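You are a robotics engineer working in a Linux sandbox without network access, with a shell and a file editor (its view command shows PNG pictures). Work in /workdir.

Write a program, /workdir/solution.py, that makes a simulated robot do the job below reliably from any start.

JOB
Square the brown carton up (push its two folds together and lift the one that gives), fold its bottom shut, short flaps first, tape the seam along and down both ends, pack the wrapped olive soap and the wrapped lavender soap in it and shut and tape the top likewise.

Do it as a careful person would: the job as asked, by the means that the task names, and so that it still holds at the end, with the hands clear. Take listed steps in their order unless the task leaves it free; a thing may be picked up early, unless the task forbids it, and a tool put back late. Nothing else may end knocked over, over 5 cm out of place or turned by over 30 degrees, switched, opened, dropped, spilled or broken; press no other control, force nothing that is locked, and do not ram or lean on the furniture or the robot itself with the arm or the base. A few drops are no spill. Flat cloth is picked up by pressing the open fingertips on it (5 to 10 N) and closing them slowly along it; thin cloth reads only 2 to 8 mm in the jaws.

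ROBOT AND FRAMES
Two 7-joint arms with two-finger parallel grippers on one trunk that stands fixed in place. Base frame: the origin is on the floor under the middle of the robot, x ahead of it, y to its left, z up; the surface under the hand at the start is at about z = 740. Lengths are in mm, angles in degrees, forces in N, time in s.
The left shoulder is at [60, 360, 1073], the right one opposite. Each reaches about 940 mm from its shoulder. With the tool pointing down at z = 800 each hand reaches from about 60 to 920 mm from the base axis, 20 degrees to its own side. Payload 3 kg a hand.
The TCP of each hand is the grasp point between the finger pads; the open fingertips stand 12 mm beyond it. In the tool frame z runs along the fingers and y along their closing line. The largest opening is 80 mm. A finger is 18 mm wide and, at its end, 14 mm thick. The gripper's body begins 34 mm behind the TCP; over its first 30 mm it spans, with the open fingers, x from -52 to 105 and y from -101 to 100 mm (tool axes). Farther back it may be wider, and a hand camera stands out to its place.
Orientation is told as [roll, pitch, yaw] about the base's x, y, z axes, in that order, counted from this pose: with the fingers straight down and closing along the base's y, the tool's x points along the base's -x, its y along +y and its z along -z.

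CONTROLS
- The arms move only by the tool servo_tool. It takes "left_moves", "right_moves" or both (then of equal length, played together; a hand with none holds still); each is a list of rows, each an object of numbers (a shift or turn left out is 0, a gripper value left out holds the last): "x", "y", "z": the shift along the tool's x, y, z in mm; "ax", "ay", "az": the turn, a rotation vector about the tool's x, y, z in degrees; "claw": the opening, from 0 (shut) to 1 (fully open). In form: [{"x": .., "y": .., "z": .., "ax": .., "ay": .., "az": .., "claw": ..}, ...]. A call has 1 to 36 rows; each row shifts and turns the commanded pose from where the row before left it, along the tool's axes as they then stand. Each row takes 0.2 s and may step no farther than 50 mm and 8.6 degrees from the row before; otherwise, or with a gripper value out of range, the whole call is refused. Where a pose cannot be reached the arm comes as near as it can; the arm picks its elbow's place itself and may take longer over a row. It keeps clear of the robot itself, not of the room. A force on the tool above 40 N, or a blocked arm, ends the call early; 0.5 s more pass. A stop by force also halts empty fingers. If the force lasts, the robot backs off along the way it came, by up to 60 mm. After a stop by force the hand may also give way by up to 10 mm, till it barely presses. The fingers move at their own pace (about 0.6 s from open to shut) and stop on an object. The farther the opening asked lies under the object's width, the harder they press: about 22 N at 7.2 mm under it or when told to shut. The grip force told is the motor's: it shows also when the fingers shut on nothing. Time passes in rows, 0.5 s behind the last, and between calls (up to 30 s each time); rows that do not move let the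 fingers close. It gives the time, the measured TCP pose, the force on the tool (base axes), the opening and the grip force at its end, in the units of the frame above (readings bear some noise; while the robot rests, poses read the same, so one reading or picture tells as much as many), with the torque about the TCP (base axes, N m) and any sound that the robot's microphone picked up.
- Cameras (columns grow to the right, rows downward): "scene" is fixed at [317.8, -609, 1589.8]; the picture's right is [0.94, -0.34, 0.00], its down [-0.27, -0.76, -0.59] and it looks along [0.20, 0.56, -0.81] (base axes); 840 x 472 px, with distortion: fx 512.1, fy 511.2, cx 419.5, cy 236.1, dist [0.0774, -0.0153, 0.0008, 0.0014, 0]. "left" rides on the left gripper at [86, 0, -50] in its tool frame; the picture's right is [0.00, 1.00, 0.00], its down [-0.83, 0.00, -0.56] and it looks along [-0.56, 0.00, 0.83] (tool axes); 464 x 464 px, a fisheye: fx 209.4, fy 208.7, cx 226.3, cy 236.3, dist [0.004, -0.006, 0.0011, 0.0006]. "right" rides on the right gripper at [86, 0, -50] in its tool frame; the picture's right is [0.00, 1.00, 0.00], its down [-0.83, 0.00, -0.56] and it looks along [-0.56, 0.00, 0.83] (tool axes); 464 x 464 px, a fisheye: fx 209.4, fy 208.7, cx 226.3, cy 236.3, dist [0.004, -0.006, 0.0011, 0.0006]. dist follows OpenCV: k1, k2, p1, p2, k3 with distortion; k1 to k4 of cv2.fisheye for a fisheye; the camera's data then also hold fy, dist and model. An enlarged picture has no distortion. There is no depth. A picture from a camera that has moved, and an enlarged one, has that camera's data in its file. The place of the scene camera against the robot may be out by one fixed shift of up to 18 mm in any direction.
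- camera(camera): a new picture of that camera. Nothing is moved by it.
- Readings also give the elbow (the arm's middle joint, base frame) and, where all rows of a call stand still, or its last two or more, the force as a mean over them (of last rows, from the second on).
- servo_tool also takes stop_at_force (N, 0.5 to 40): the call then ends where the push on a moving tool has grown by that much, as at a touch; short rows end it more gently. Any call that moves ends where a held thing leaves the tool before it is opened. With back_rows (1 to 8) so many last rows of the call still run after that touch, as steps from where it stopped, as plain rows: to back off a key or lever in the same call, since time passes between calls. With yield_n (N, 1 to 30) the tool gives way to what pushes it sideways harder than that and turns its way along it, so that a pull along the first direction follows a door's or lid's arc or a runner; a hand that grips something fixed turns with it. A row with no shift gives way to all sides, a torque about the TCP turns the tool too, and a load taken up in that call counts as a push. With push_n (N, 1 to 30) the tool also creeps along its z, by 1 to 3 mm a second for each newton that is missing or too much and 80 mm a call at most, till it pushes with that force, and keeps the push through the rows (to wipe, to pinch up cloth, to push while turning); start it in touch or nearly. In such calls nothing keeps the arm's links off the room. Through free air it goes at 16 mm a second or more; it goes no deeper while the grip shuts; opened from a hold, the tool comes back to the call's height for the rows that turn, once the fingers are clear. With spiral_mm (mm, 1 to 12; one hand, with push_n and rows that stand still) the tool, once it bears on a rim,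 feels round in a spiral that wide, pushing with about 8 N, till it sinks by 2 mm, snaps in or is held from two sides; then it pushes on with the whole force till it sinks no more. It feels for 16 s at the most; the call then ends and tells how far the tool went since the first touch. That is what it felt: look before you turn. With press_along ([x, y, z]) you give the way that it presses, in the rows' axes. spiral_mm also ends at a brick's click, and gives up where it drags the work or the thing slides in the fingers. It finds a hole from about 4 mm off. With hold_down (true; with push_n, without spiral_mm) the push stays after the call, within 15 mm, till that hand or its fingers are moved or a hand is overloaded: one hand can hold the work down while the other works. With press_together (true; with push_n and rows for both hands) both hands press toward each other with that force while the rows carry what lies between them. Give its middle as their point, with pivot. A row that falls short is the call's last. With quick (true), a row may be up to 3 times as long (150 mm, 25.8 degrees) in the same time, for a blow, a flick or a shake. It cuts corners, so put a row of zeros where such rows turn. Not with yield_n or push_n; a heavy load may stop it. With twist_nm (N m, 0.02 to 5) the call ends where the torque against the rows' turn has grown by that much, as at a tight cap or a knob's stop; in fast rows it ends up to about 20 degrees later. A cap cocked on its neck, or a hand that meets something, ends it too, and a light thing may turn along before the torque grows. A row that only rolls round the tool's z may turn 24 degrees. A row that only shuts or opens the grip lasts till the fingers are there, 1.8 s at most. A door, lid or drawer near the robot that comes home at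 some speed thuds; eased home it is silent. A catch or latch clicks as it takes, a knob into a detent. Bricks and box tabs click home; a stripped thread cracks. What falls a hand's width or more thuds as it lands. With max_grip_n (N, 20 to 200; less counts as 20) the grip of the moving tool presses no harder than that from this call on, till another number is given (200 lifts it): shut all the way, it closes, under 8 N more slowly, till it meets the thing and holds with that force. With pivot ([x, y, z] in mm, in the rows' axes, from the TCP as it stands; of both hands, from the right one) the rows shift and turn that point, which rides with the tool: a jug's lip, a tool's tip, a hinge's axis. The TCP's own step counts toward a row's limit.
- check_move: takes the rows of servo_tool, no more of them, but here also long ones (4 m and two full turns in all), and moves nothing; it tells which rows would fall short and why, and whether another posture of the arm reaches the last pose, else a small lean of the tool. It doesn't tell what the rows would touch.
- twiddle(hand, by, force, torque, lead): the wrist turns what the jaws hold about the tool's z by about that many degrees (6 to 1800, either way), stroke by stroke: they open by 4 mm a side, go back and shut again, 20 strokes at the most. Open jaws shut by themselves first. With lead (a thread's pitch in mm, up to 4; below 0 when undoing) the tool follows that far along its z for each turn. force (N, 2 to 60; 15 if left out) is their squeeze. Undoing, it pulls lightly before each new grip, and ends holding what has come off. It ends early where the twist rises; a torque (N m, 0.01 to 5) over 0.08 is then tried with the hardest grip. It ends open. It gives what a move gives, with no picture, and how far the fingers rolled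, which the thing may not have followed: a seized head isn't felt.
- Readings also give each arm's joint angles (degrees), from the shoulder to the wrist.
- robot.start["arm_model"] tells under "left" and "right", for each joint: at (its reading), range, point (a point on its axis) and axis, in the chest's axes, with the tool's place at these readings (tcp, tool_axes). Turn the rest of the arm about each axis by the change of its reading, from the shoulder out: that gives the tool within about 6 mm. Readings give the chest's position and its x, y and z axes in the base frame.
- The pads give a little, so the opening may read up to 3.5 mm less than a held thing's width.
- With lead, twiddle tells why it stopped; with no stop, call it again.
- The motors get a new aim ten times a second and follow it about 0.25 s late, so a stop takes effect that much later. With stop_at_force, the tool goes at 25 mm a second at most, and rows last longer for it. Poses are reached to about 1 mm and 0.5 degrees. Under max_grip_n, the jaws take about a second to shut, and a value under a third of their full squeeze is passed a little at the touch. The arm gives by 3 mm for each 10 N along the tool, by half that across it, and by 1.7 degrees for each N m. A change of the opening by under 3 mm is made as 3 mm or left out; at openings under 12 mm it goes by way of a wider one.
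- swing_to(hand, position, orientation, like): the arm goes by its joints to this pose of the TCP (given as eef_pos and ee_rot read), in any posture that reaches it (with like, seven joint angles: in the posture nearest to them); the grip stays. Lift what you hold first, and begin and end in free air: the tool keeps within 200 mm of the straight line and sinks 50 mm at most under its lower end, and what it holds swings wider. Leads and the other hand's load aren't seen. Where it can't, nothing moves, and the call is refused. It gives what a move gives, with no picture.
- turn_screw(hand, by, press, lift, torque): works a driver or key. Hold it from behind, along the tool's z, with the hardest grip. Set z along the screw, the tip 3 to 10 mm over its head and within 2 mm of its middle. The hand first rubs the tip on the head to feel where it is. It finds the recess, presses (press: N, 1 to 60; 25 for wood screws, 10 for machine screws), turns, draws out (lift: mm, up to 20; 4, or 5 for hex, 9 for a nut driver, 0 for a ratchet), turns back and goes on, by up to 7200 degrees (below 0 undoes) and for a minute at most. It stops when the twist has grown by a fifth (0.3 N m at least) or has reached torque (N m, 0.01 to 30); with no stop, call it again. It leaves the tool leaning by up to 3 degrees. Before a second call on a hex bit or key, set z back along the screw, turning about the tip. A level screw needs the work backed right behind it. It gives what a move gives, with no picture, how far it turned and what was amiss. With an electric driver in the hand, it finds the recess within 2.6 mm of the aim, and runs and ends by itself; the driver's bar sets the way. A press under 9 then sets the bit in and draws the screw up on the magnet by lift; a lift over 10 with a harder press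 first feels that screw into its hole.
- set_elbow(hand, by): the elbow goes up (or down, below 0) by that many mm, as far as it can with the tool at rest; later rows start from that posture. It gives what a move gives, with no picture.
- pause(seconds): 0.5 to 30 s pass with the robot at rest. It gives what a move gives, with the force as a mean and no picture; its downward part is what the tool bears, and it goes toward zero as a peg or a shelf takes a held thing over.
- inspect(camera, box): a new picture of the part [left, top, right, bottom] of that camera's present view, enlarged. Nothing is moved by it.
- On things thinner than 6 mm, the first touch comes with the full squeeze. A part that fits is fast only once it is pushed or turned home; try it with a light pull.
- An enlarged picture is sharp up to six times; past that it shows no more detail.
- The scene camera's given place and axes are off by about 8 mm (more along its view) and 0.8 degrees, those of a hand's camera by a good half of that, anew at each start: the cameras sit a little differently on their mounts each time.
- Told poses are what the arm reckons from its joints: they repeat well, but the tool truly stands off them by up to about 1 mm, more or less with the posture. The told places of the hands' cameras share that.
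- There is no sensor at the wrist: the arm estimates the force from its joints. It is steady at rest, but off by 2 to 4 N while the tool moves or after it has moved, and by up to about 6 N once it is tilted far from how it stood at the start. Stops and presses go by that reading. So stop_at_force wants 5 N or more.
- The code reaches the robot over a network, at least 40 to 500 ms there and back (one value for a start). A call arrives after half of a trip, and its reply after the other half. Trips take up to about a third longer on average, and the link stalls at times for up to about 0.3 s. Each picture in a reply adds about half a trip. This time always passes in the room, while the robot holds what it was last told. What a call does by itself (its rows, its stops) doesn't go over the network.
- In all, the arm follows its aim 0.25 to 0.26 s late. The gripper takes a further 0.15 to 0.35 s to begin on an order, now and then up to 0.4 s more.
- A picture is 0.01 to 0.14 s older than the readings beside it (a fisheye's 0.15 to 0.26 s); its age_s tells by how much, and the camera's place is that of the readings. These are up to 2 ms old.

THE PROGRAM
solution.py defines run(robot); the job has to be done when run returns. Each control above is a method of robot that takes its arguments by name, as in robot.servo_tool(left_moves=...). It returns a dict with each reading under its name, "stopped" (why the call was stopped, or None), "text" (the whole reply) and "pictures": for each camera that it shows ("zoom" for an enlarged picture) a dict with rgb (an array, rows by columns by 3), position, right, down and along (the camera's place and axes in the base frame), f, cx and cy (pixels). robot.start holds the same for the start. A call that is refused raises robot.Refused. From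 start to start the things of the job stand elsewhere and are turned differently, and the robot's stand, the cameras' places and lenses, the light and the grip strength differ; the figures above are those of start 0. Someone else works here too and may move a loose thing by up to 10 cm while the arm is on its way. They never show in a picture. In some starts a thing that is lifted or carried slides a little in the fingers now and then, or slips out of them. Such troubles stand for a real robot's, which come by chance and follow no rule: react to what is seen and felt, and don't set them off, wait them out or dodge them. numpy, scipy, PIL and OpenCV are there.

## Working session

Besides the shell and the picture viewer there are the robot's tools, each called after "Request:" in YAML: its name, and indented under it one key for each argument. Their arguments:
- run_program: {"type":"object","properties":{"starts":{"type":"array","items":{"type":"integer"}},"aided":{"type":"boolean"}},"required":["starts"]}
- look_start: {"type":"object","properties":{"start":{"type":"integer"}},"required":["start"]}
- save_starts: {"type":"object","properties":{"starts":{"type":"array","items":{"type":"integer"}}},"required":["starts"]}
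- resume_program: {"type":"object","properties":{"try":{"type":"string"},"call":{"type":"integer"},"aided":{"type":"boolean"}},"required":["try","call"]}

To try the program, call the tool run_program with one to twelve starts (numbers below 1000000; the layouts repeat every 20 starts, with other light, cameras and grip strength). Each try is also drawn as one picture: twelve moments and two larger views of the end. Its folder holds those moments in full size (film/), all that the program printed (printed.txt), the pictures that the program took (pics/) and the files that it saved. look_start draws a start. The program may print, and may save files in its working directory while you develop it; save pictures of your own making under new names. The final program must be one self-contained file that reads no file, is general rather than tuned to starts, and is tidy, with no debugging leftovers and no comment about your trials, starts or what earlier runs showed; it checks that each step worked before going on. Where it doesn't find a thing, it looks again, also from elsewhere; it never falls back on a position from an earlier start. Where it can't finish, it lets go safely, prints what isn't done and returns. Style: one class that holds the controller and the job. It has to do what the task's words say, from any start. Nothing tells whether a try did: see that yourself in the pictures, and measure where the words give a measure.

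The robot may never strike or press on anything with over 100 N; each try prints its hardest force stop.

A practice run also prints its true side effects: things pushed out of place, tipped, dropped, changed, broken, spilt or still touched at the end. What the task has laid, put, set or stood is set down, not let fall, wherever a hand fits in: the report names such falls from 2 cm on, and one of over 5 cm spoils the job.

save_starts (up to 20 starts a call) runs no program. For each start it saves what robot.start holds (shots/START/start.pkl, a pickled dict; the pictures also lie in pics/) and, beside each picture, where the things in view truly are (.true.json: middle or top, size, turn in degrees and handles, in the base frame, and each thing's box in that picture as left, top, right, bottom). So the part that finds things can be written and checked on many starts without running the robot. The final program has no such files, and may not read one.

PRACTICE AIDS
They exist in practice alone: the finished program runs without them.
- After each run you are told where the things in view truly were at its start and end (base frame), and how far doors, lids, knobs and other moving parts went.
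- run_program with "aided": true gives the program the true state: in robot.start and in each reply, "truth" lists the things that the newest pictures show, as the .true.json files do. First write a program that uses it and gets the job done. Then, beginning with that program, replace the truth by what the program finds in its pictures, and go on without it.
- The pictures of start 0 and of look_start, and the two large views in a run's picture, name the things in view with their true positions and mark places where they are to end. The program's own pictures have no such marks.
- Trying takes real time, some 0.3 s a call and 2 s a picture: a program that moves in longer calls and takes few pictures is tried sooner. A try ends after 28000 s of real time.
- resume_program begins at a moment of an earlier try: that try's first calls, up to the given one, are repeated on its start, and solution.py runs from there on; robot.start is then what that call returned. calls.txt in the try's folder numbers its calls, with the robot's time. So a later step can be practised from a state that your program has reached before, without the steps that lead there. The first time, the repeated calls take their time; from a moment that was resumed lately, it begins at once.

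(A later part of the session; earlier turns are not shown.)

```bash
cd /workdir; ls; wc -l src/*.py
```

```text
dev
pics
runs
shots
solution.py
src
start0
tmp
  217 src/a_head.py
  293 src/b_ctl.py
  160 src/c_survey.py
  115 src/d_square.py
  119 src/e_shut.py
   87 src/f_tape.py
   59 src/g_pack.py
   27 src/z_tail.py
 1077 total
```

```bash
cd /workdir; cat src/a_head.py src/b_ctl.py
```

```text
"""Square up a flat carton, shut and tape its bottom, pack two soaps, shut and tape its top.

Lengths are in mm, angles in degrees, forces in N. A pose is a pair (position, rotation matrix).
A thing's place is (x, y, yaw). The hand cameras do all the seeing.
"""
import itertools
import math
import re

import cv2
import numpy as np
from scipy.optimize import least_squares, minimize
from scipy.spatial.transform import Rotation

X, Y, Z = np.eye(3)
TOOL_DOWN = np.diag([-1.0, 1.0, -1.0])
HANDS = {'left': 1, 'right': -1}
SHOULDERS = {'left': (60, 360), 'right': (60, -360)}
TABLE = 740.0
FINGERTIP = (0, 0, 12)

# The carton: outer half length and half width, crease to crease height, length of a flap.
HALF_LENGTH, HALF_WIDTH, HEIGHT, FLAP = 113.0, 78.0, 101.0, 76.0
LONG_WALL, END_WALL = 220.0, 150.0
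SOAP = (120.0, 52.0, 40.0)
# In the tape gun's frame: where it is held, and the middle of its roller.
GUN_GRIP, GUN_ROLLER = (-36.0, -17.0, 29.0), (141.3, -50.3, 26.0)

# Colours as (log red/green, log blue/green), counted from those of the table top.
COLOURS = {'table': (0.0, 0.0), 'grey': (0.15, 0.14), 'floor': (0.26, 0.04), 'card': (0.34, -0.18),
           'olive': (-0.37, -0.26), 'lavender': (0.49, 0.69), 'red': (1.05, -0.04), 'roll': (0.58, -0.6)}
CELL = 4.0
MAP_X, MAP_Y = np.arange(120, 1000, CELL), np.arange(-950, 750, CELL)


def vec(*values):
    return np.array(values, float)


def unit(v):
    return np.asarray(v, float) / np.linalg.norm(v)


def rot(axis, degrees):
    return Rotation.from_rotvec(unit(axis) * math.radians(degrees)).as_matrix()


def sin(degrees):
    return math.sin(math.radians(degrees))


def cos(degrees):
    return math.cos(math.radians(degrees))


def wrap(angle, period=360):
    return (angle + period / 2) % period - period / 2


def heading(v):
    return math.degrees(math.atan2(v[1], v[0]))


def angle_between(a, b):
    return math.degrees(Rotation.from_matrix(a.T @ b).magnitude())


def axes(z, x):
    """The rotation with this z axis and an x axis as near as can be to the one given."""
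    z = unit(z)
    x = unit(x - np.dot(x, z) * z)
    return np.column_stack([x, np.cross(z, x), z])


def down(yaw):
    return rot(Z, yaw) @ TOOL_DOWN


def leaning(hand, degrees):
    """Fingers closing along x, the camera on the hand's own side, the wrist leaning out to that side."""
    return rot(X, -HANDS[hand] * degrees) @ down(-90 * HANDS[hand])


def level(roll):
    """Fingers pointing to the robot's left, the camera rolled by this much from the top toward the front."""
    return rot(Y, roll) @ axes(Y, Z)


def raised(pose, height):
    return pose[0] + Z * height, pose[1]


def tip(point, rotation, offset=FINGERTIP):
    """The pose that puts this point of the tool on that point of the room."""
    return point - rotation @ vec(*offset), rotation


def placed(place, points, z=TABLE):
    """Points given in a thing's own frame, in the base frame."""
    c, s = cos(place[2]), sin(place[2])
    return np.asarray(points, float) @ vec((c, s, 0), (-s, c, 0), (0, 0, 1)) + vec(place[0], place[1], z)


def block(xs, ys, zs):
    return vec(*itertools.product(xs, ys, zs))


def disc(x, y, radius, zs):
    return vec(*((x + radius * cos(a), y + radius * sin(a), z) for a in range(0, 360, 15) for z in zs))


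def flat_shape(place):
    """The flat carton about its middle; x runs from the fold of the lower layer to the one that lifts."""
    return [placed(place, block((-186, 186), (-51, 51), (1, 10))),
            placed(place, block((-182, 182), (-126, 126), (2, 11)))]


def tube_shape(place):
    """The carton lying on a long wall, about that wall's middle; place[3] is the end walls' angle."""
    x, z = END_WALL * cos(place[3]), 6 + END_WALL * sin(place[3])
    corners = ((-HALF_LENGTH, 0), (HALF_LENGTH, 0), (x - HALF_LENGTH, z), (x + HALF_LENGTH, z))
    return [placed(place, [(a, y, b) for a, b in corners for y in (-125, 125)])]


def standing_shape(place, rim, long_angle, short_angle, skew):
    """The standing carton, x along its seam, its upper flaps folded inward and its end walls askew by these angles."""
    parts = [block((-HALF_LENGTH, HALF_LENGTH), (-HALF_WIDTH, HALF_WIDTH), (TABLE - rim, 1))]
    for side in (-1, 1):
        parts.append(vec(*((x, side * (HALF_WIDTH - 1 - r * sin(long_angle)), r * cos(long_angle))
                           for x in (-107, 107) for r in (0, FLAP))))
        parts.append(vec(*((side * (HALF_LENGTH - 1 - r * sin(short_angle)), y, r * cos(short_angle) - 4)
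                           for y in (-72, 72) for r in (0, FLAP))))
    shear = vec((1, 0, 0), (sin(skew), cos(skew), 0), (0, 0, 1))
    return [placed(place, part @ shear, rim) for part in parts]


def soap_shape(place, width=SOAP[1], height=SOAP[2], foot=TABLE):
    """The band of a soap's wrapper and its two coloured ends."""
    return [placed(place, block(span, (-width / 2, width / 2), (0, height)), foot)
            for span in ((-31, 31), (-SOAP[0] / 2, -31), (31, SOAP[0] / 2))]


def gun_shape(place):
    """The tape gun's roll, hub and handle, and the tape on its way to the roller."""
    tape = [(u, v, z) for u, v in ((82, 35), (131, -56)) for z in (2, 50)]
    return [placed(place, part) for part in (disc(36, 10, 52.5, (2, 50)), disc(36, 10, 30, (50, 57)),
                                             block((-153, -27), (-28, -6), (17, 41)), tape)]


def pixels(view, points):
    """Where points of the room fall in a fisheye picture."""
    local = (np.asarray(points, float) - view['position']) @ view['axes']
    r = np.hypot(local[..., 0], local[..., 1]) + 1e-9
    t = np.arctan2(r, local[..., 2])
    k = view['dist']
    gain = t * (1 + t ** 2 * (k[0] + t ** 2 * (k[1] + t ** 2 * (k[2] + t ** 2 * k[3])))) / r
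    return local[..., :2] * gain[..., None] * view['focal'] + view['centre']


def sample(view, points, layer):
    """A layer of the picture at a grid of points, and which of them the picture shows."""
    uv = pixels(view, points).astype(np.float32)
    shown = (np.linalg.norm(uv - view['centre'], axis=-1) < 218) & (uv[..., 1] < view['centre'][1] + 52)
    return cv2.remap(view[layer], uv[..., 0], uv[..., 1], cv2.INTER_LINEAR), shown


def likeness(chroma, names):
    """From -1 to 1: how much nearer each pixel is to one of these colours than to any other."""
    gaps = {name: np.linalg.norm(chroma - vec(*colour), axis=-1) for name, colour in COLOURS.items()}
    own = np.min([gaps[name] for name in names], axis=0)
    other = np.min([gap for name, gap in gaps.items() if name not in names], axis=0)
    return np.clip((other - own) / 0.15, -1, 1)


def map_points(z):
    return np.stack(np.broadcast_arrays(MAP_X[:, None], MAP_Y[None, :], float(z)), axis=-1)


def cells(points):
    """Points of the room as (column, row) of the table's map."""
    points = np.asarray(points, float)
    return np.rint(np.stack([points[..., 1] - MAP_Y[0], points[..., 0] - MAP_X[0]], -1) / CELL).astype(np.int32)


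def footprint(parts):
    """The cells of the map that these convex parts cover."""
    mask = np.zeros((len(MAP_X), len(MAP_Y)), np.uint8)
    for part in parts:
        cv2.fillConvexPoly(mask, cv2.convexHull(cells(part)), 1)
    return mask


def depth(mask):
    """How far each cell lies within a mask; below zero outside it."""
    return CELL * (cv2.distanceTransform(mask, cv2.DIST_L2, 5) - cv2.distanceTransform(1 - mask, cv2.DIST_L2, 5))


def room(field, place, xs, ys):
    """The least value of a map over a rectangle in a thing's own frame."""
    grid = np.stack(np.meshgrid(np.linspace(*xs, 12), np.linspace(*ys, 12), [0]), -1).reshape(-1, 3)
    column, row = cells(placed(place, grid)).T
    return field[row.clip(0, len(MAP_X) - 1), column.clip(0, len(MAP_Y) - 1)].min()


def blobs(mask):
    """The connected patches of a mask over the map, largest first, each as an array of (x, y)."""
    count, labels, stats, _ = cv2.connectedComponentsWithStats(mask.astype(np.uint8))
    order = sorted(range(1, count), key=lambda k: -stats[k, cv2.CC_STAT_AREA])[:6]
    return [np.argwhere(labels == k) * CELL + (MAP_X[0], MAP_Y[0]) for k in order]


def long_axis(points):
    """The place of the smallest rectangle round these points, its length and its width."""
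    (x, y), (a, b), turn = cv2.minAreaRect(points.astype(np.float32))
    return vec(x, y, turn if a > b else turn + 90), max(a, b), min(a, b)


class Packer:
    """Drives the two arms and does the job; a step that cannot be done raises RuntimeError."""

    def __init__(self, robot):
        self.robot = robot
        self.state = dict(robot.start)
        self.aim = {hand: self.pose(hand) for hand in HANDS}
        self.heard = set()
        self.mount = {hand: np.zeros(6) for hand in HANDS}
        self.table_colour = {}
        self.ground = self.obstacles = self.spot = self.sweep = None
        self.carton = self.gun = self.gun_home = None
        self.soaps = {}
        self.rim = TABLE + FLAP + HEIGHT
        self.skew = self.gun_slip = 0.0

    # ---- moving ----

    def call(self, control, **arguments):
        reply = getattr(self.robot, control)(**arguments)
        self.state.update(reply)
        for line in reply['text'].splitlines():
            if 'heard' in line:
                self.heard.update(sound for sound in ('rip', 'snap', 'thud') if sound in line)
        dbg_reply(self, control, reply)  #D
        return reply

    def pose(self, hand):
        turn = Rotation.from_euler('xyz', self.state[hand + '_ee_rot'], degrees=True).as_matrix()
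        return vec(*self.state[hand + '_eef_pos']), turn @ TOOL_DOWN

    def force(self, hand):
        return vec(*self.state[hand + '_wrist_force'])

    def width(self, hand):
        return self.state[hand + '_width']

    def move(self, left=None, right=None, step=35, loaded=False, opening=None, again=True, **options):
        """Take one hand or both through lists of poses; tells whether they got through unstopped.

        The arms give under load, so a loaded move goes on from the last aim and not from the measured pose.
        A jolt may trip the force limit, so after such a stop the rest of the way is tried once more, slowly.
        """
        ways = {hand: way for hand, way in (('left', left), ('right', right)) if way}
        if not loaded:
            self.aim.update({hand: self.pose(hand) for hand in ways})
        tracks = {hand: [self.aim[hand]] for hand in ways}
        for goals in zip(*ways.values()):
            legs = [(track, *track[-1], *goal) for track, goal in zip(tracks.values(), goals)]
            count = max(math.ceil(max(np.linalg.norm(q - p) / step, angle_between(a, b) / 7, 1))
                        for _, p, a, q, b in legs)
            for track, p, a, q, b in legs:
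                turn = Rotation.from_matrix(a.T @ b).as_rotvec()
                track += [(p + (q - p) * k / count, a @ Rotation.from_rotvec(turn * k / count).as_matrix())
                          for k in range(1, count + 1)]
        for first in range(0, len(next(iter(tracks.values()))) - 1, 36):
            parts = {hand: track[first:first + 37] for hand, track in tracks.items()}
            moves = {hand + '_moves': self.rows(part, opening) for hand, part in parts.items()}
            reply = self.call('servo_tool', **moves, **options)
            if reply['stopped'] or 'out of reach' in reply['text']:
                self.aim.update({hand: self.pose(hand) for hand in ways})
                jolt = re.search(r'row (\d+).*passed its limit', reply['stopped'] or '')
                if not jolt or not again or 'stop_at_force' in options:
                    return False
                rest = {hand: track[first + int(jolt[1]) - 1:] for hand, track in tracks.items()}
                return self.move(**rest, step=min(step, 6), opening=opening, again=False, **options)
            self.aim.update({hand: part[-1] for hand, part in parts.items()})
        return True

    @staticmethod
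    def rows(track, opening):
        rows = []
        for (p, a), (q, b) in zip(track, track[1:]):
            steps = (*a.T @ (q - p), *Rotation.from_matrix(a.T @ b).as_rotvec(degrees=True))
            rows.append(dict(zip(('x', 'y', 'z', 'ax', 'ay', 'az'), map(float, steps))))
            if opening is not None:
                rows[-1]['claw'] = opening / 80
        return rows

    def go(self, hand, *way, **options):
        self.need(self.move(**{hand: way}, **options), f'the {hand} hand does not get through')

    def both(self, pairs, **options):
        self.need(self.move(*zip(*pairs), **options), 'the hands do not get through')

    def swing(self, hand, pose, **options):
        """Move a hand whose fingers point down, turning it the way round that its wrist allows."""
        position, rotation = self.pose(hand)
        middle = -60 * HANDS[hand]
        yaw = middle + np.mean([wrap(heading(-turn[:, 0]) - middle) for turn in (rotation, pose[1])])
        return self.move(**{hand: [((position + pose[0]) / 2, down(yaw)), pose]}, **options)

    def feel(self, hand, *way, force, **options):
        """Move a hand till it meets something; tells whether it did."""
        through = self.move(**{hand: way}, stop_at_force=force, **options)
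        self.need(through or self.state['stopped'], f'the {hand} hand cannot reach')
        return not through

    def shifted(self, hand, *shift):
        position, rotation = self.pose(hand)
        return position + vec(*shift), rotation

    def jaws(self, opening, *hands):
        self.call('servo_tool', **{hand + '_moves': [{'claw': opening / 80}, {}, {}] for hand in hands})

    def raise_elbows(self):
        """Bring up an elbow that has wandered far out to the side."""
        for hand, shoulder in SHOULDERS.items():
            toward = unit((*self.pose(hand)[0][:2] - shoulder, 0))
            if abs(np.cross(toward, (*vec(*self.state[hand + '_elbow'])[:2] - shoulder, 0))[2]) > 130:
                dbg_q(self, 'elbow')  #D
                self.call('set_elbow', hand=hand, by=200)
                dbg_q(self, 'elbow')  #D

    @staticmethod
    def need(condition, trouble):
        if not condition:
            raise RuntimeError(trouble)

    # ---- seeing ----

    def look(self, *hands):
        """A view from each of these hands' cameras, taken at rest."""
        self.call('pause', seconds=0.5)
        return [self.view(hand, self.call('camera', camera=hand)['pictures'][hand]) for hand in hands]

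    def view(self, hand, picture):
        smooth = cv2.GaussianBlur(picture['rgb'].astype(np.float32), (0, 0), 0.7) + 2
        chroma = np.log(smooth[..., ::2] / smooth[..., 1:2])
        if hand not in self.table_colour:
            middle = chroma[40:280, 80:390].reshape(-1, 2)
            colour = np.median(middle[middle[:, 0] < -0.06], axis=0)
            for _ in range(4):
                colour = np.median(middle[np.linalg.norm(middle - colour, axis=1) < 0.1], axis=0)
            self.table_colour[hand] = colour
        told = np.column_stack([picture['right'], picture['down'], picture['along']])
        view = {'hand': hand, 'told': (vec(*picture['position']), Rotation.from_matrix(told).as_matrix()),
                'focal': vec(picture['f'], picture['fy']), 'centre': vec(picture['cx'], picture['cy']),
                'dist': vec(*picture['dist']), 'chroma': chroma - self.table_colour[hand],
                'grey': cv2.cvtColor(picture['rgb'], cv2.COLOR_RGB2GRAY)}
        return self.mounted(view, self.mount[hand])

    @staticmethod
    def mounted(view, error):
        """The view with its camera shifted and turned on its mount by this much."""
        position, told = view['told']
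        turn = Rotation.from_rotvec(np.radians(error[3:])).as_matrix()
        return dict(view, position=position + told @ error[:3], axes=told @ turn)

    def calibrate(self, views):
        """Find how each camera sits on its mount: rays to the same detail in two views must meet."""
        sift, found = cv2.SIFT_create(1500, contrastThreshold=0.02, enable_precise_upscale=True), []
        for view in views:
            mask = np.zeros_like(view['grey'])
            cv2.circle(mask, tuple(int(c) for c in view['centre']), 210, 255, -1)
            mask[int(view['centre'][1]) + 50:] = 0
            points, marks = sift.detectAndCompute(view['grey'], mask)
            flat = (vec(*(point.pt for point in points)) - view['centre']) / view['focal']
            flat = cv2.fisheye.undistortPoints(flat[:, None], np.eye(3), view['dist'])[:, 0]
            rays = np.column_stack([flat, np.ones(len(flat))])
            found.append((rays / np.linalg.norm(rays, axis=1, keepdims=True), marks))
        pairs = []
        for i, j in itertools.combinations(range(len(views)), 2):
            good = [(a.queryIdx, a.trainIdx) for a, b in cv2.BFMatcher().knnMatch(found[i][1], found[j][1], k=2)
                    if a.distance < 0.75 * b.distance]
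            if good:
                pairs.append((i, j, found[i][0][[a for a, _ in good]], found[j][0][[b for _, b in good]]))

        def misses(errors):
            cameras = [self.mounted(view, errors[:6] if view['hand'] == 'left' else errors[6:]) for view in views]
            result = []
            for i, j, first, second in pairs:
                a, b = first @ cameras[i]['axes'].T, second @ cameras[j]['axes'].T
                base = unit(cameras[j]['position'] - cameras[i]['position'])
                across_a, across_b = np.cross(base, a), np.cross(base, b)
                result.append(210 * np.sum(across_a * b, 1) / np.sqrt(np.sum(across_a ** 2 + across_b ** 2, 1)))
            return np.concatenate(result)

        errors, spread = np.zeros(12), np.tile([4, 4, 4, 0.4, 0.4, 0.4], 2)
        for limit in (7, 1.5, 0.8):
            keep = np.abs(misses(errors)) < limit
            errors = least_squares(lambda e: np.concatenate([misses(e)[keep], 0.5 * e / spread]), errors,
                                   loss='soft_l1', f_scale=0.3, x_scale=spread).x
        print('calib', keep.sum(), len(keep), np.std(misses(errors)[keep]).round(2), errors.round(2).tolist())  #D
        self.need(keep.sum() > 40, 'the cameras see too little detail to be calibrated')
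        self.mount = {'left': errors[:6], 'right': errors[6:]}
        return [self.mounted(view, self.mount[view['hand']]) for view in views]

    @staticmethod
    def fit(views, colours, shape, guess, steps, plain=0):
        """Move a shape (convex parts, the first few plain ones of other colours) till it best covers these colours.

        Gives its parameters and a grade up to 1: the share of it that has the colour, less that of its surround.
        """
        guess, steps, frames = vec(*guess), vec(*steps), []
        corners = np.vstack(shape(guess))
        middle = (corners.min(0) + corners.max(0)) / 2
        radius = np.linalg.norm(corners - middle, axis=1).max() + 3 * steps[0]
        for view in views:
            facing = axes(middle - view['position'], view['axes'][:, 0])
            focal = 170 * np.linalg.norm(middle - view['position']) / radius
            grid = (np.arange(400) - 200) / focal
            rays = np.stack(np.broadcast_arrays(grid[None, :], grid[:, None], 1.0), -1) @ facing.T
            chroma, shown = sample(view, view['position'] + rays, 'chroma')
            frames.append((view['position'], facing, focal, (likeness(chroma, colours) * shown).astype(np.float32)))

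        def outlines(values):
            parts = shape(values)
            for position, facing, focal, weight in frames:
                mask = np.zeros(weight.shape, np.uint8)
                for k in np.argsort([-np.linalg.norm(part.mean(0) - position) for part in parts]):
                    local = (parts[k] - position) @ facing
                    uv = np.rint(16 * (local[:, :2] / np.maximum(local[:, 2:], 10) * focal + 200)).astype(np.int32)
                    cv2.fillConvexPoly(mask, cv2.convexHull(uv), int(k >= plain), shift=4)
                yield mask, weight

        def cost(values):
            return -sum(float(weight[mask > 0].sum()) for mask, weight in outlines(values))

        for scale in (1, 0.4, 0.15):
            simplex = np.vstack([guess, guess + np.diag(steps * scale)])
            guess = minimize(cost, guess, method='Nelder-Mead',
                             options={'initial_simplex': simplex, 'xatol': 0.1, 'fatol': 1e9}).x
        inside, around = [], []
        for mask, weight in outlines(guess):
            inside.append(weight[(mask > 0) & (weight != 0)] > 0)
            around.append(weight[(cv2.dilate(mask, np.ones((21, 21))) > cv2.dilate(mask, np.ones((7, 7))))] > 0)
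        inside, around = np.concatenate(inside), np.concatenate(around)
        return guess, inside.mean() - around.mean() if len(inside) > 500 else 0.0

    @staticmethod
    def plan(views, colours, z):
        """For each cell of the map, at height z: how many views show these colours there, and how many see it."""
        hits = seen = 0
        for view in views:
            chroma, shown = sample(view, map_points(z), 'chroma')
            hits, seen = hits + (shown & (likeness(chroma, colours) > 0)), seen + shown
        return hits, seen

    def patches(self, views, colours, z, bridge=1):
        """The patches that have these colours at height z in most of the views that see them."""
        hits, seen = self.plan(views, colours, z)
        mask = cv2.morphologyEx((hits > 0.6 * seen).astype(np.uint8), cv2.MORPH_OPEN, np.ones((2, 2)))
        return blobs(cv2.morphologyEx(mask, cv2.MORPH_CLOSE, np.ones((bridge, bridge))))

    def find_flat(self, views):
        """The flat carton's place; the slots between its upper flaps tell its two folds apart."""
        for patch in self.patches(views, ['card'], TABLE + 10, bridge=4)[:2]:
            guess, length, width = long_axis(patch)
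            if length < 250 or width < 150:
                continue
            place, grade = self.fit(views, ['card'], flat_shape, guess, (12, 12, 5))
            if grade > 0.7:
                strip = np.stack(np.meshgrid(np.arange(-60, 61), np.r_[-115:-60, 60:115], [10]), -1)[:, :, 0]
                shade = 0
                for view in views:
                    grey, shown = sample(view, placed(place, strip), 'grey')
                    shade = shade + (grey * shown).sum(0) / np.maximum(shown.sum(0), 1) * shown.all(1).mean()
                return place + vec(0, 0, 0 if shade[15:36].min() < shade[85:106].min() else 180)
        return None

    def find_soap(self, views, name, yaw=-90, foot=TABLE):
        """A soap's place, its yaw counted nearest to the one given, and the height that it lies with."""
        ends = self.patches(views, [name], foot + 30)
        for pair in itertools.combinations([end for end in ends[:4] if len(end) > 12], 2):
            a, b = (end.mean(0) for end in pair)
            if 70 < np.linalg.norm(a - b) < 115:
                guess, fits = (*(a + b) / 2, heading(a - b)), []
                for width, height, bonus in ((SOAP[1], SOAP[2], 0.03), (SOAP[2], SOAP[1], 0)):
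                    place, grade = self.fit(views, [name], lambda p: soap_shape(p, width, height, foot), guess,
                                            (6, 6, 6), plain=1)
                    fits.append((grade + bonus, height, place))
                grade, height, place = max(fits, key=lambda f: f[:2])
                if grade < 0.8: print(f'  {name} grades', np.round([f[0] * 100 for f in fits]))  #D
                if grade > 0.6:
                    return vec(*place[:2], yaw + wrap(place[2] - yaw, 180), height)
        return None

    def find_gun(self, views):
        """The tape gun's place, from the middle of its roll and the far end of its red handle."""
        for patch in self.patches(views, ['roll', 'red'], TABLE + 40, bridge=5)[:3]:
            gaps = np.linalg.norm(patch[:, None] - patch[::3], axis=2)
            roll = patch[(gaps < 52).sum(1).argmax()]
            handle = max(patch - roll, key=np.linalg.norm)
            if np.linalg.norm(handle) > 100:
                yaw = heading(-handle) - 8
                guess = (*placed((*roll, yaw), (-36, -10, 0))[:2], yaw)
                place, grade = self.fit(views, ['roll', 'red'], gun_shape, guess, (8, 8, 5))
                if grade < 0.8: print('  gun grade', grade)  #D
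                if grade > 0.72:
                    return vec(*place[:2], wrap(place[2]))
        return None
```

```bash
cd /workdir; cat src/c_survey.py src/d_square.py
```

```text
    # ---- finding the things and making room ----

    def overview(self, count=1):
        """Views of the whole table from up to three places for each hand."""
        views = []
        for x, y, z, turn, lean in ((500, 240, 1160, 0, 0), (480, 230, 1090, 45, -12), (620, 300, 1120, 90, 28))[:count]:
            poses = [(vec(x, side * y - 40, z), rot(Z, side * (90 - turn)) @ leaning(hand, lean))
                     for hand, side in HANDS.items()]
            self.move(*([pose] for pose in poses), opening=80)
            views += self.look(*HANDS)
        return views

    def survey(self):
        views = [self.view(hand, self.robot.start['pictures'][hand]) for hand in HANDS]
        self.both([[self.shifted(hand, -30, 30 * side, 70) for hand, side in HANDS.items()]])
        views = self.calibrate(views + self.overview(3))[2:]
        for _ in range(3):
            self.carton, self.gun = self.find_flat(views), self.find_gun(views)
            self.soaps = {name: self.find_soap(views, name) for name in ('olive', 'lavender')}
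            if all(thing is not None for thing in (self.carton, self.gun, *self.soaps.values())):
                break
            views = self.overview(3)
        else:
            raise RuntimeError('the carton, the tape gun and both soaps are not all to be seen')
        self.gun_home = self.gun
        self.map_table(views)
        self.spot = self.choose_spot()
        self.sweep = [self.carton]
        for _ in range(3):
            self.sweep += list(self.route_flat(self.sweep[-1]))
        dbg_survey(self)  #D

    def map_table(self, views):
        """For each cell of the map: how far it lies within the table's edge, and how far from what must stay."""
        hits, seen = self.plan(views, ['table'], TABLE)
        bare = cv2.morphologyEx((hits > 0.4 * seen).astype(np.uint8), cv2.MORPH_OPEN, np.ones((4, 4)))
        free = blobs(bare)[0]
        front = np.percentile([free[free[:, 1] == y, 0].min() for y in np.unique(free[:, 1]) if abs(y) < 350], 25)
        side = np.median([free[free[:, 0] == x, 1].max() for x in np.unique(free[:, 0]) if front < x < front + 300])
        top = ((MAP_X[:, None] >= front) & (MAP_Y[None, :] <= side)).astype(np.uint8)
        loose = flat_shape(self.carton) + [np.vstack(soap_shape(soap)) for soap in self.soaps.values()]
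        covered = top & (1 - bare) & (1 - cv2.dilate(footprint(loose), np.ones((11, 11))))
        fixed = cv2.morphologyEx(covered, cv2.MORPH_OPEN, np.ones((6, 6))) | footprint(gun_shape(self.gun))
        self.ground, self.obstacles = depth(top), depth(1 - fixed)
        print('table front', front, 'left', side)  #D

    def choose_spot(self):
        """Where to work: on the table, with room for the gun behind, and where the right arm can tape."""
        def merit(place):
            lack = min(room(self.ground, place, (-113, 113), (-113, 250)) - 20,
                       room(self.obstacles, place, (-130, 195), (-80, 80)) - 15,
                       room(self.obstacles, place, (-130, 130), (-330, 130)) - 15, 0)
            return 10 * lack - 0.3 * abs(place[0] - 560) - 0.3 * abs(place[1] - 70) - max(0, 650 - sum(place[:2]))

        return max((vec(x, y, 0) for x in range(450, 661, 10) for y in range(0, 201, 10)), key=merit)

    def choose_parking(self, name):
        """A place for this soap, out of the way of the work, where the left hand can take it when it is packed."""
        soap = self.soaps[name][:3]
        others = [part for key, place in self.soaps.items() if key != name for part in soap_shape(place)]
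        zones = (((-140, 140), (-280, 140)), ((-55, 55), (0, 290)), ((-260, 260), (-60, 60)))
        parts = [placed(self.spot, block(xs, ys, [0])) for xs, ys in zones]
        parts += [np.vstack(flat_shape(place)) for place in self.sweep]
        idle, beside = depth(1 - footprint(parts)), depth(1 - footprint(others))
        around = depth(1 - footprint([placed(self.spot, block((-115, 115), (-127, 127), [0]))]))

        def merit(place):
            wrist = placed(place, (150, 0, 0))[:2]
            reach = np.linalg.norm(vec(place[:2], wrist) - SHOULDERS['left'], axis=1)
            lack = min(room(self.ground, place, (-60, 60), (-26, 26)) - 12, room(idle, place, (-60, 60), (-26, 26)) - 10,
                       room(beside, place, (-60, 60), (-55, 55)) - 10, room(around, place, (-130, 180), (-90, 90)) - 10,
                       room(self.obstacles, place, (-130, 180), (-105, 105)) - 25,
                       740 - reach.max(), reach.min() - 325, wrist[1] - self.spot[1] - 190, 0)
            return 20 * lack - 0.3 * np.linalg.norm(place[:2] - soap[:2]) + 160 * np.array_equal(place[:2], soap[:2])

        choices = [vec(x, y, yaw) for x in range(380, 800, 15) for y in range(200, 520, 10) for yaw in (-180, -90, 0)]
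        self.last_merit = max(map(merit, choices))  #D
        choices += [soap + (0, 0, turn) for turn in (-180, 0, 180) if -200 < soap[2] + turn < 20]
        return max(choices, key=merit)

    def hover(self, hand, place, ahead=0):
        self.swing(hand, (placed(place, (ahead, 0, 220)), rot(Z, place[2]) @ rot(Y, 15) @ TOOL_DOWN), opening=70)

    def search(self, hand, find, last, ahead=0):
        """Hold the hand over a thing and find it there; if it is gone, look over the table and try again."""
        for _ in range(6):
            if last is not None:
                self.hover(hand, last, ahead)
                found = find(self.look(hand))
                if found is not None and np.linalg.norm(found[:2] - last[:2]) < 20:
                    return found
                last = found
            if last is None:
                self.rise()
                last = find(self.overview(2))
        raise RuntimeError('a thing cannot be found any more')

    def rise(self):
        self.move(*([self.shifted(hand, 0, 0, max(1, 1060 - self.pose(hand)[0][2]))] for hand in HANDS), step=25)

    def see_soap(self, name):
        last = self.soaps[name]
        self.soaps[name] = self.search('left', lambda views: self.find_soap(views, name, np.clip(last[2], -110, -70)), last)
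        print(name, self.soaps[name], dbg_true(f'wrapped {name} soap'))  #D

    def soap_grip(self, name, place, tilt, foot=TABLE):
        """The left hand across the soap's width. A tilt raises the camera's side, and the grip lies toward that side."""
        return placed(place, (-0.8 * tilt, 0, self.soaps[name][3] - 7), foot), rot(Z, place[2]) @ rot(Y, tilt) @ TOOL_DOWN

    def pick_soap(self, name, tilt):
        """Take a soap up from where it was last seen; tells whether the hand holds it."""
        soap = self.soaps[name]
        grip = self.soap_grip(name, soap, tilt)
        self.swing('left', raised(grip, 150), opening=70)
        self.go('left', raised(grip, 30))
        if not self.feel('left', grip, force=10, step=5):
            self.jaws(0, 'left')
            if abs(self.width('left') - (SOAP[1] + SOAP[2] - soap[3])) < 6:
                if self.move(left=[raised(grip, 50)], step=15) and self.width('left') > 30:
                    return True
        self.let_go('left', 70, 100)
        return False

    def let_go(self, hand, opening, rise):
        self.jaws(opening, hand)
        self.go(hand, self.shifted(hand, 0, 0, rise), step=20)

    def set_soap(self, name, place, tilt):
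        """Set the soap that the left hand holds down on the table."""
        grip = self.soap_grip(name, place, tilt)
        if self.swing('left', raised(grip, 50), step=25) and self.move(left=[raised(grip, 12)], step=15):
            self.feel('left', raised(grip, -1), force=8, step=4)
        if self.width('left') > 30:
            self.soaps[name][:3] = place[:3]
        self.let_go('left', 70, 110)

    def park_soap(self, name):
        """Move a soap aside unless it lies well; the hand ends over it."""
        for _ in range(6):
            self.see_soap(name)
            soap, goal = self.soaps[name], self.choose_parking(name)
            print('park', name, soap, goal)  #D
            if np.array_equal(goal[:2], soap[:2]):
                soap[:3] = goal
                return
            if self.pick_soap(name, 0):
                self.set_soap(name, goal, 0)
        raise RuntimeError(f'the {name} soap cannot be set aside')

    def park_soaps(self):
        """Set the soaps aside, the one with more room for the fingers first."""
        def finger_room(name):
            other = next(place for key, place in self.soaps.items() if key != name)
            fingers = placed(self.soaps[name], ((0, -45, 0), (0, 45, 0)))
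            body = placed(other, block(np.linspace(-60, 60, 9), (-26, 26), [0]))
            return np.linalg.norm(fingers[:, None] - body, axis=2).min()

        for name in sorted(self.soaps, key=finger_room, reverse=True):
            self.park_soap(name)

    # ---- squaring the carton up ----

    def see_flat(self):
        for attempt in range(3):
            if attempt == 0:
                self.both([[(vec(self.carton[0], self.carton[1] + side * 170, 1000), leaning(hand, 10))
                            for hand, side in HANDS.items()]], opening=0)
            found = self.find_flat(self.overview(attempt + 1) if attempt else self.look(*HANDS))
            if found is not None:
                self.carton = found
                dbg_flat(self)  #D
                return
        raise RuntimeError('the flat carton cannot be found')

    def route_flat(self, start):
        """Places for the flat carton to slide through: to where it has room to turn, round, and on to the spot."""
        goal = self.spot[:2] - (0, END_WALL / 2)
        turn = wrap(-90 - start[2])
        part = turn / max(1, math.ceil(abs(turn) / 70))

        def route(via, spacing):
            way = [start, vec(*via, start[2]), vec(*via, start[2] + part)]
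            way += [vec(*goal, start[2] + part)] * int(part == turn)
            return np.vstack([start] + [np.linspace(a, b, 2 + int(max(abs(b - a) / spacing)))[1:]
                                        for a, b in zip(way, way[1:])])

        def merit(via):
            lack = [min(room(self.obstacles, place, (-186, 186), (-127, 127)) - 20,
                        room(self.ground, place, (-60, 60), (-60, 60)), 0) for place in route(via, (40, 40, 12))[1:]]
            return 5 * sum(lack) - np.linalg.norm(via - goal)

        vias = [goal + (x, y) for x in range(-120, 61, 20) for y in range(-100, 41, 20)]
        return route(max(vias, key=merit), (9, 9, 2.5))

    def slide_flat(self):
        """Press on the flat carton with a fingertip of each hand and slide it to the work spot."""
        for _ in range(7):
            self.see_flat()
            off = placed(self.carton, (-END_WALL / 2, 0, 0))[:2] - self.spot[:2]
            if np.linalg.norm(off) < 15 and abs(wrap(self.carton[2] + 90)) < 4:
                self.sweep = []
                return
            way = self.route_flat(self.carton)
            print('route', way[0], way[-1])  #D
            middle = (way[0][2] + way[-1][2]) / 2
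            toward = rot(Z, -middle) @ Y
            far = min(160 / max(abs(toward[0]), 0.01), 105 / max(abs(toward[1]), 0.01))

            def pressing(place, height):
                return [tip(placed(place, toward * reach + Z * height), rot(Z, place[2] - middle) @ leaning(hand, 0))
                        for hand, reach in zip(HANDS, (far, far - 210))]

            self.both([pressing(way[0], 150), pressing(way[0], 30)], opening=0)
            self.both([pressing(way[0], 13)], step=5)
            self.both([pressing(way[0], 13)] * 8, loaded=True, push_n=10)
            dbg(self, 'pressed'); dbg_q(self, 'q')  #D
            self.move(*zip(*(pressing(place, 13) for place in way[1:])), loaded=True, push_n=10)
            dbg(self, 'slid'); dbg_q(self, 'q')  #D
            self.both([[self.shifted(hand, 0, 0, 80) for hand in HANDS]], step=20)
            self.carton = way[-1]
        raise RuntimeError('the flat carton does not slide to the work spot')

    def watch(self, middle, height):
        """Views of the carton from above its left and its right side."""
        self.both([[(vec(middle[0], middle[1] + side * 160, height + 220), leaning(hand, 15))
                    for hand, side in HANDS.items()]], opening=0)
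        self.raise_elbows()
        return self.look(*HANDS)

    def see_tube(self, guess):
        """The place of the lying carton and the angle of its end walls."""
        views = self.watch(guess, TABLE + 150)
        fits = [self.fit(views, ['card'], tube_shape, (*guess[:3], angle), (15, 15, 4, 10)) for angle in (85, 45, 8)]
        found, grade = max(fits, key=lambda f: f[1])
        print('tube', found, round(grade, 2), dbg_true('brown carton'), TRUTH.get('brown carton right wall', {}).get('now'))  #D
        self.need(grade > 0.7, 'the carton cannot be found while it is squared up')
        return found

    def square_up(self):
        """Push the two folds together, lift the one that gives, and fold on past square so that it stays."""
        place = vec(*placed(self.carton, (-75, 0, 0))[:2], self.carton[2])
        turn = rot(Z, place[2] + 90)

        def stop(push, lean):
            return tip(placed(place, (push - 130, 0, 0.8 * (lean - 5))), turn @ leaning('left', lean), (9, 0, 12))

        def fold(angle, push, press, lean):
            corner = (110 + END_WALL * cos(angle) - push, 0, 7 + END_WALL * sin(angle) - press)
            return tip(placed(place, corner), turn @ leaning('right', -lean), (-9, 0, 1.3))

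        apart = stop(-12, 5), fold(2.3, -12, 0, 15)
        self.both([[raised(pose, height) for pose in apart] for height in (120, 15)], opening=80)
        self.both([[raised(pose, 3) for pose in apart]], step=5)
        self.both([apart], step=0.6, loaded=True)
        push = 9
        for _ in range(2):
            self.both([(stop(push, 5), fold(2.3, push, 0, 15))], step=3, loaded=True)
            dbg(self, f'squeezed {push:.1f}')  #D
            push = min(push + (29 - (self.force('left')[1] - self.force('right')[1]) / 2) / 2.2, 20)
        # angle of the end walls, lean of the left hand, squeeze let out, press from above, lean of the right hand
        stages = ((6, 5, 0, 0, 15), (12, 5, 2, 0, 15), (20, 5, 5, 1, 15), (30, 8, 7, 1, 15), (45, 14, 8, 1, 20),
                  (60, 20, 9, 2, 25), (75, 20, 9, 2, 30), (88, 20, 10, 6, 35))
        for angle, left_lean, ease, press, lean in stages:
            self.both([(stop(push - ease, left_lean), fold(angle, push - ease, press, lean))], step=5, loaded=True)
            if angle in (12, 45, 75, 88): dbg(self, f'angle {angle}', 'left')  #D
        self.go('left', self.shifted('left', 0, 40, 20), self.shifted('left', 0, 170, 200), step=20)
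        self.go('right', fold(104, -36, 6, 42), *[fold(angle, -36, 6, 42) for angle in (114, 122)], step=6, loaded=True)
        dbg(self, 'over', 'right')  #D
        self.feel('right', *[fold(angle, -36, 6, 42) for angle in (128, 135, 142)], force=15, step=5, loaded=True)
        dbg(self, 'limit', 'right')  #D
        self.go('right', *[fold(angle, -30, -2, 35) for angle in range(125, 70, -10)], step=8)
        self.go('right', self.shifted('right', 0, -40, 100))
        self.carton = self.see_tube(place + (0, -30, 0))
        self.need(self.carton[3] > 70, 'the carton does not stay square')
```

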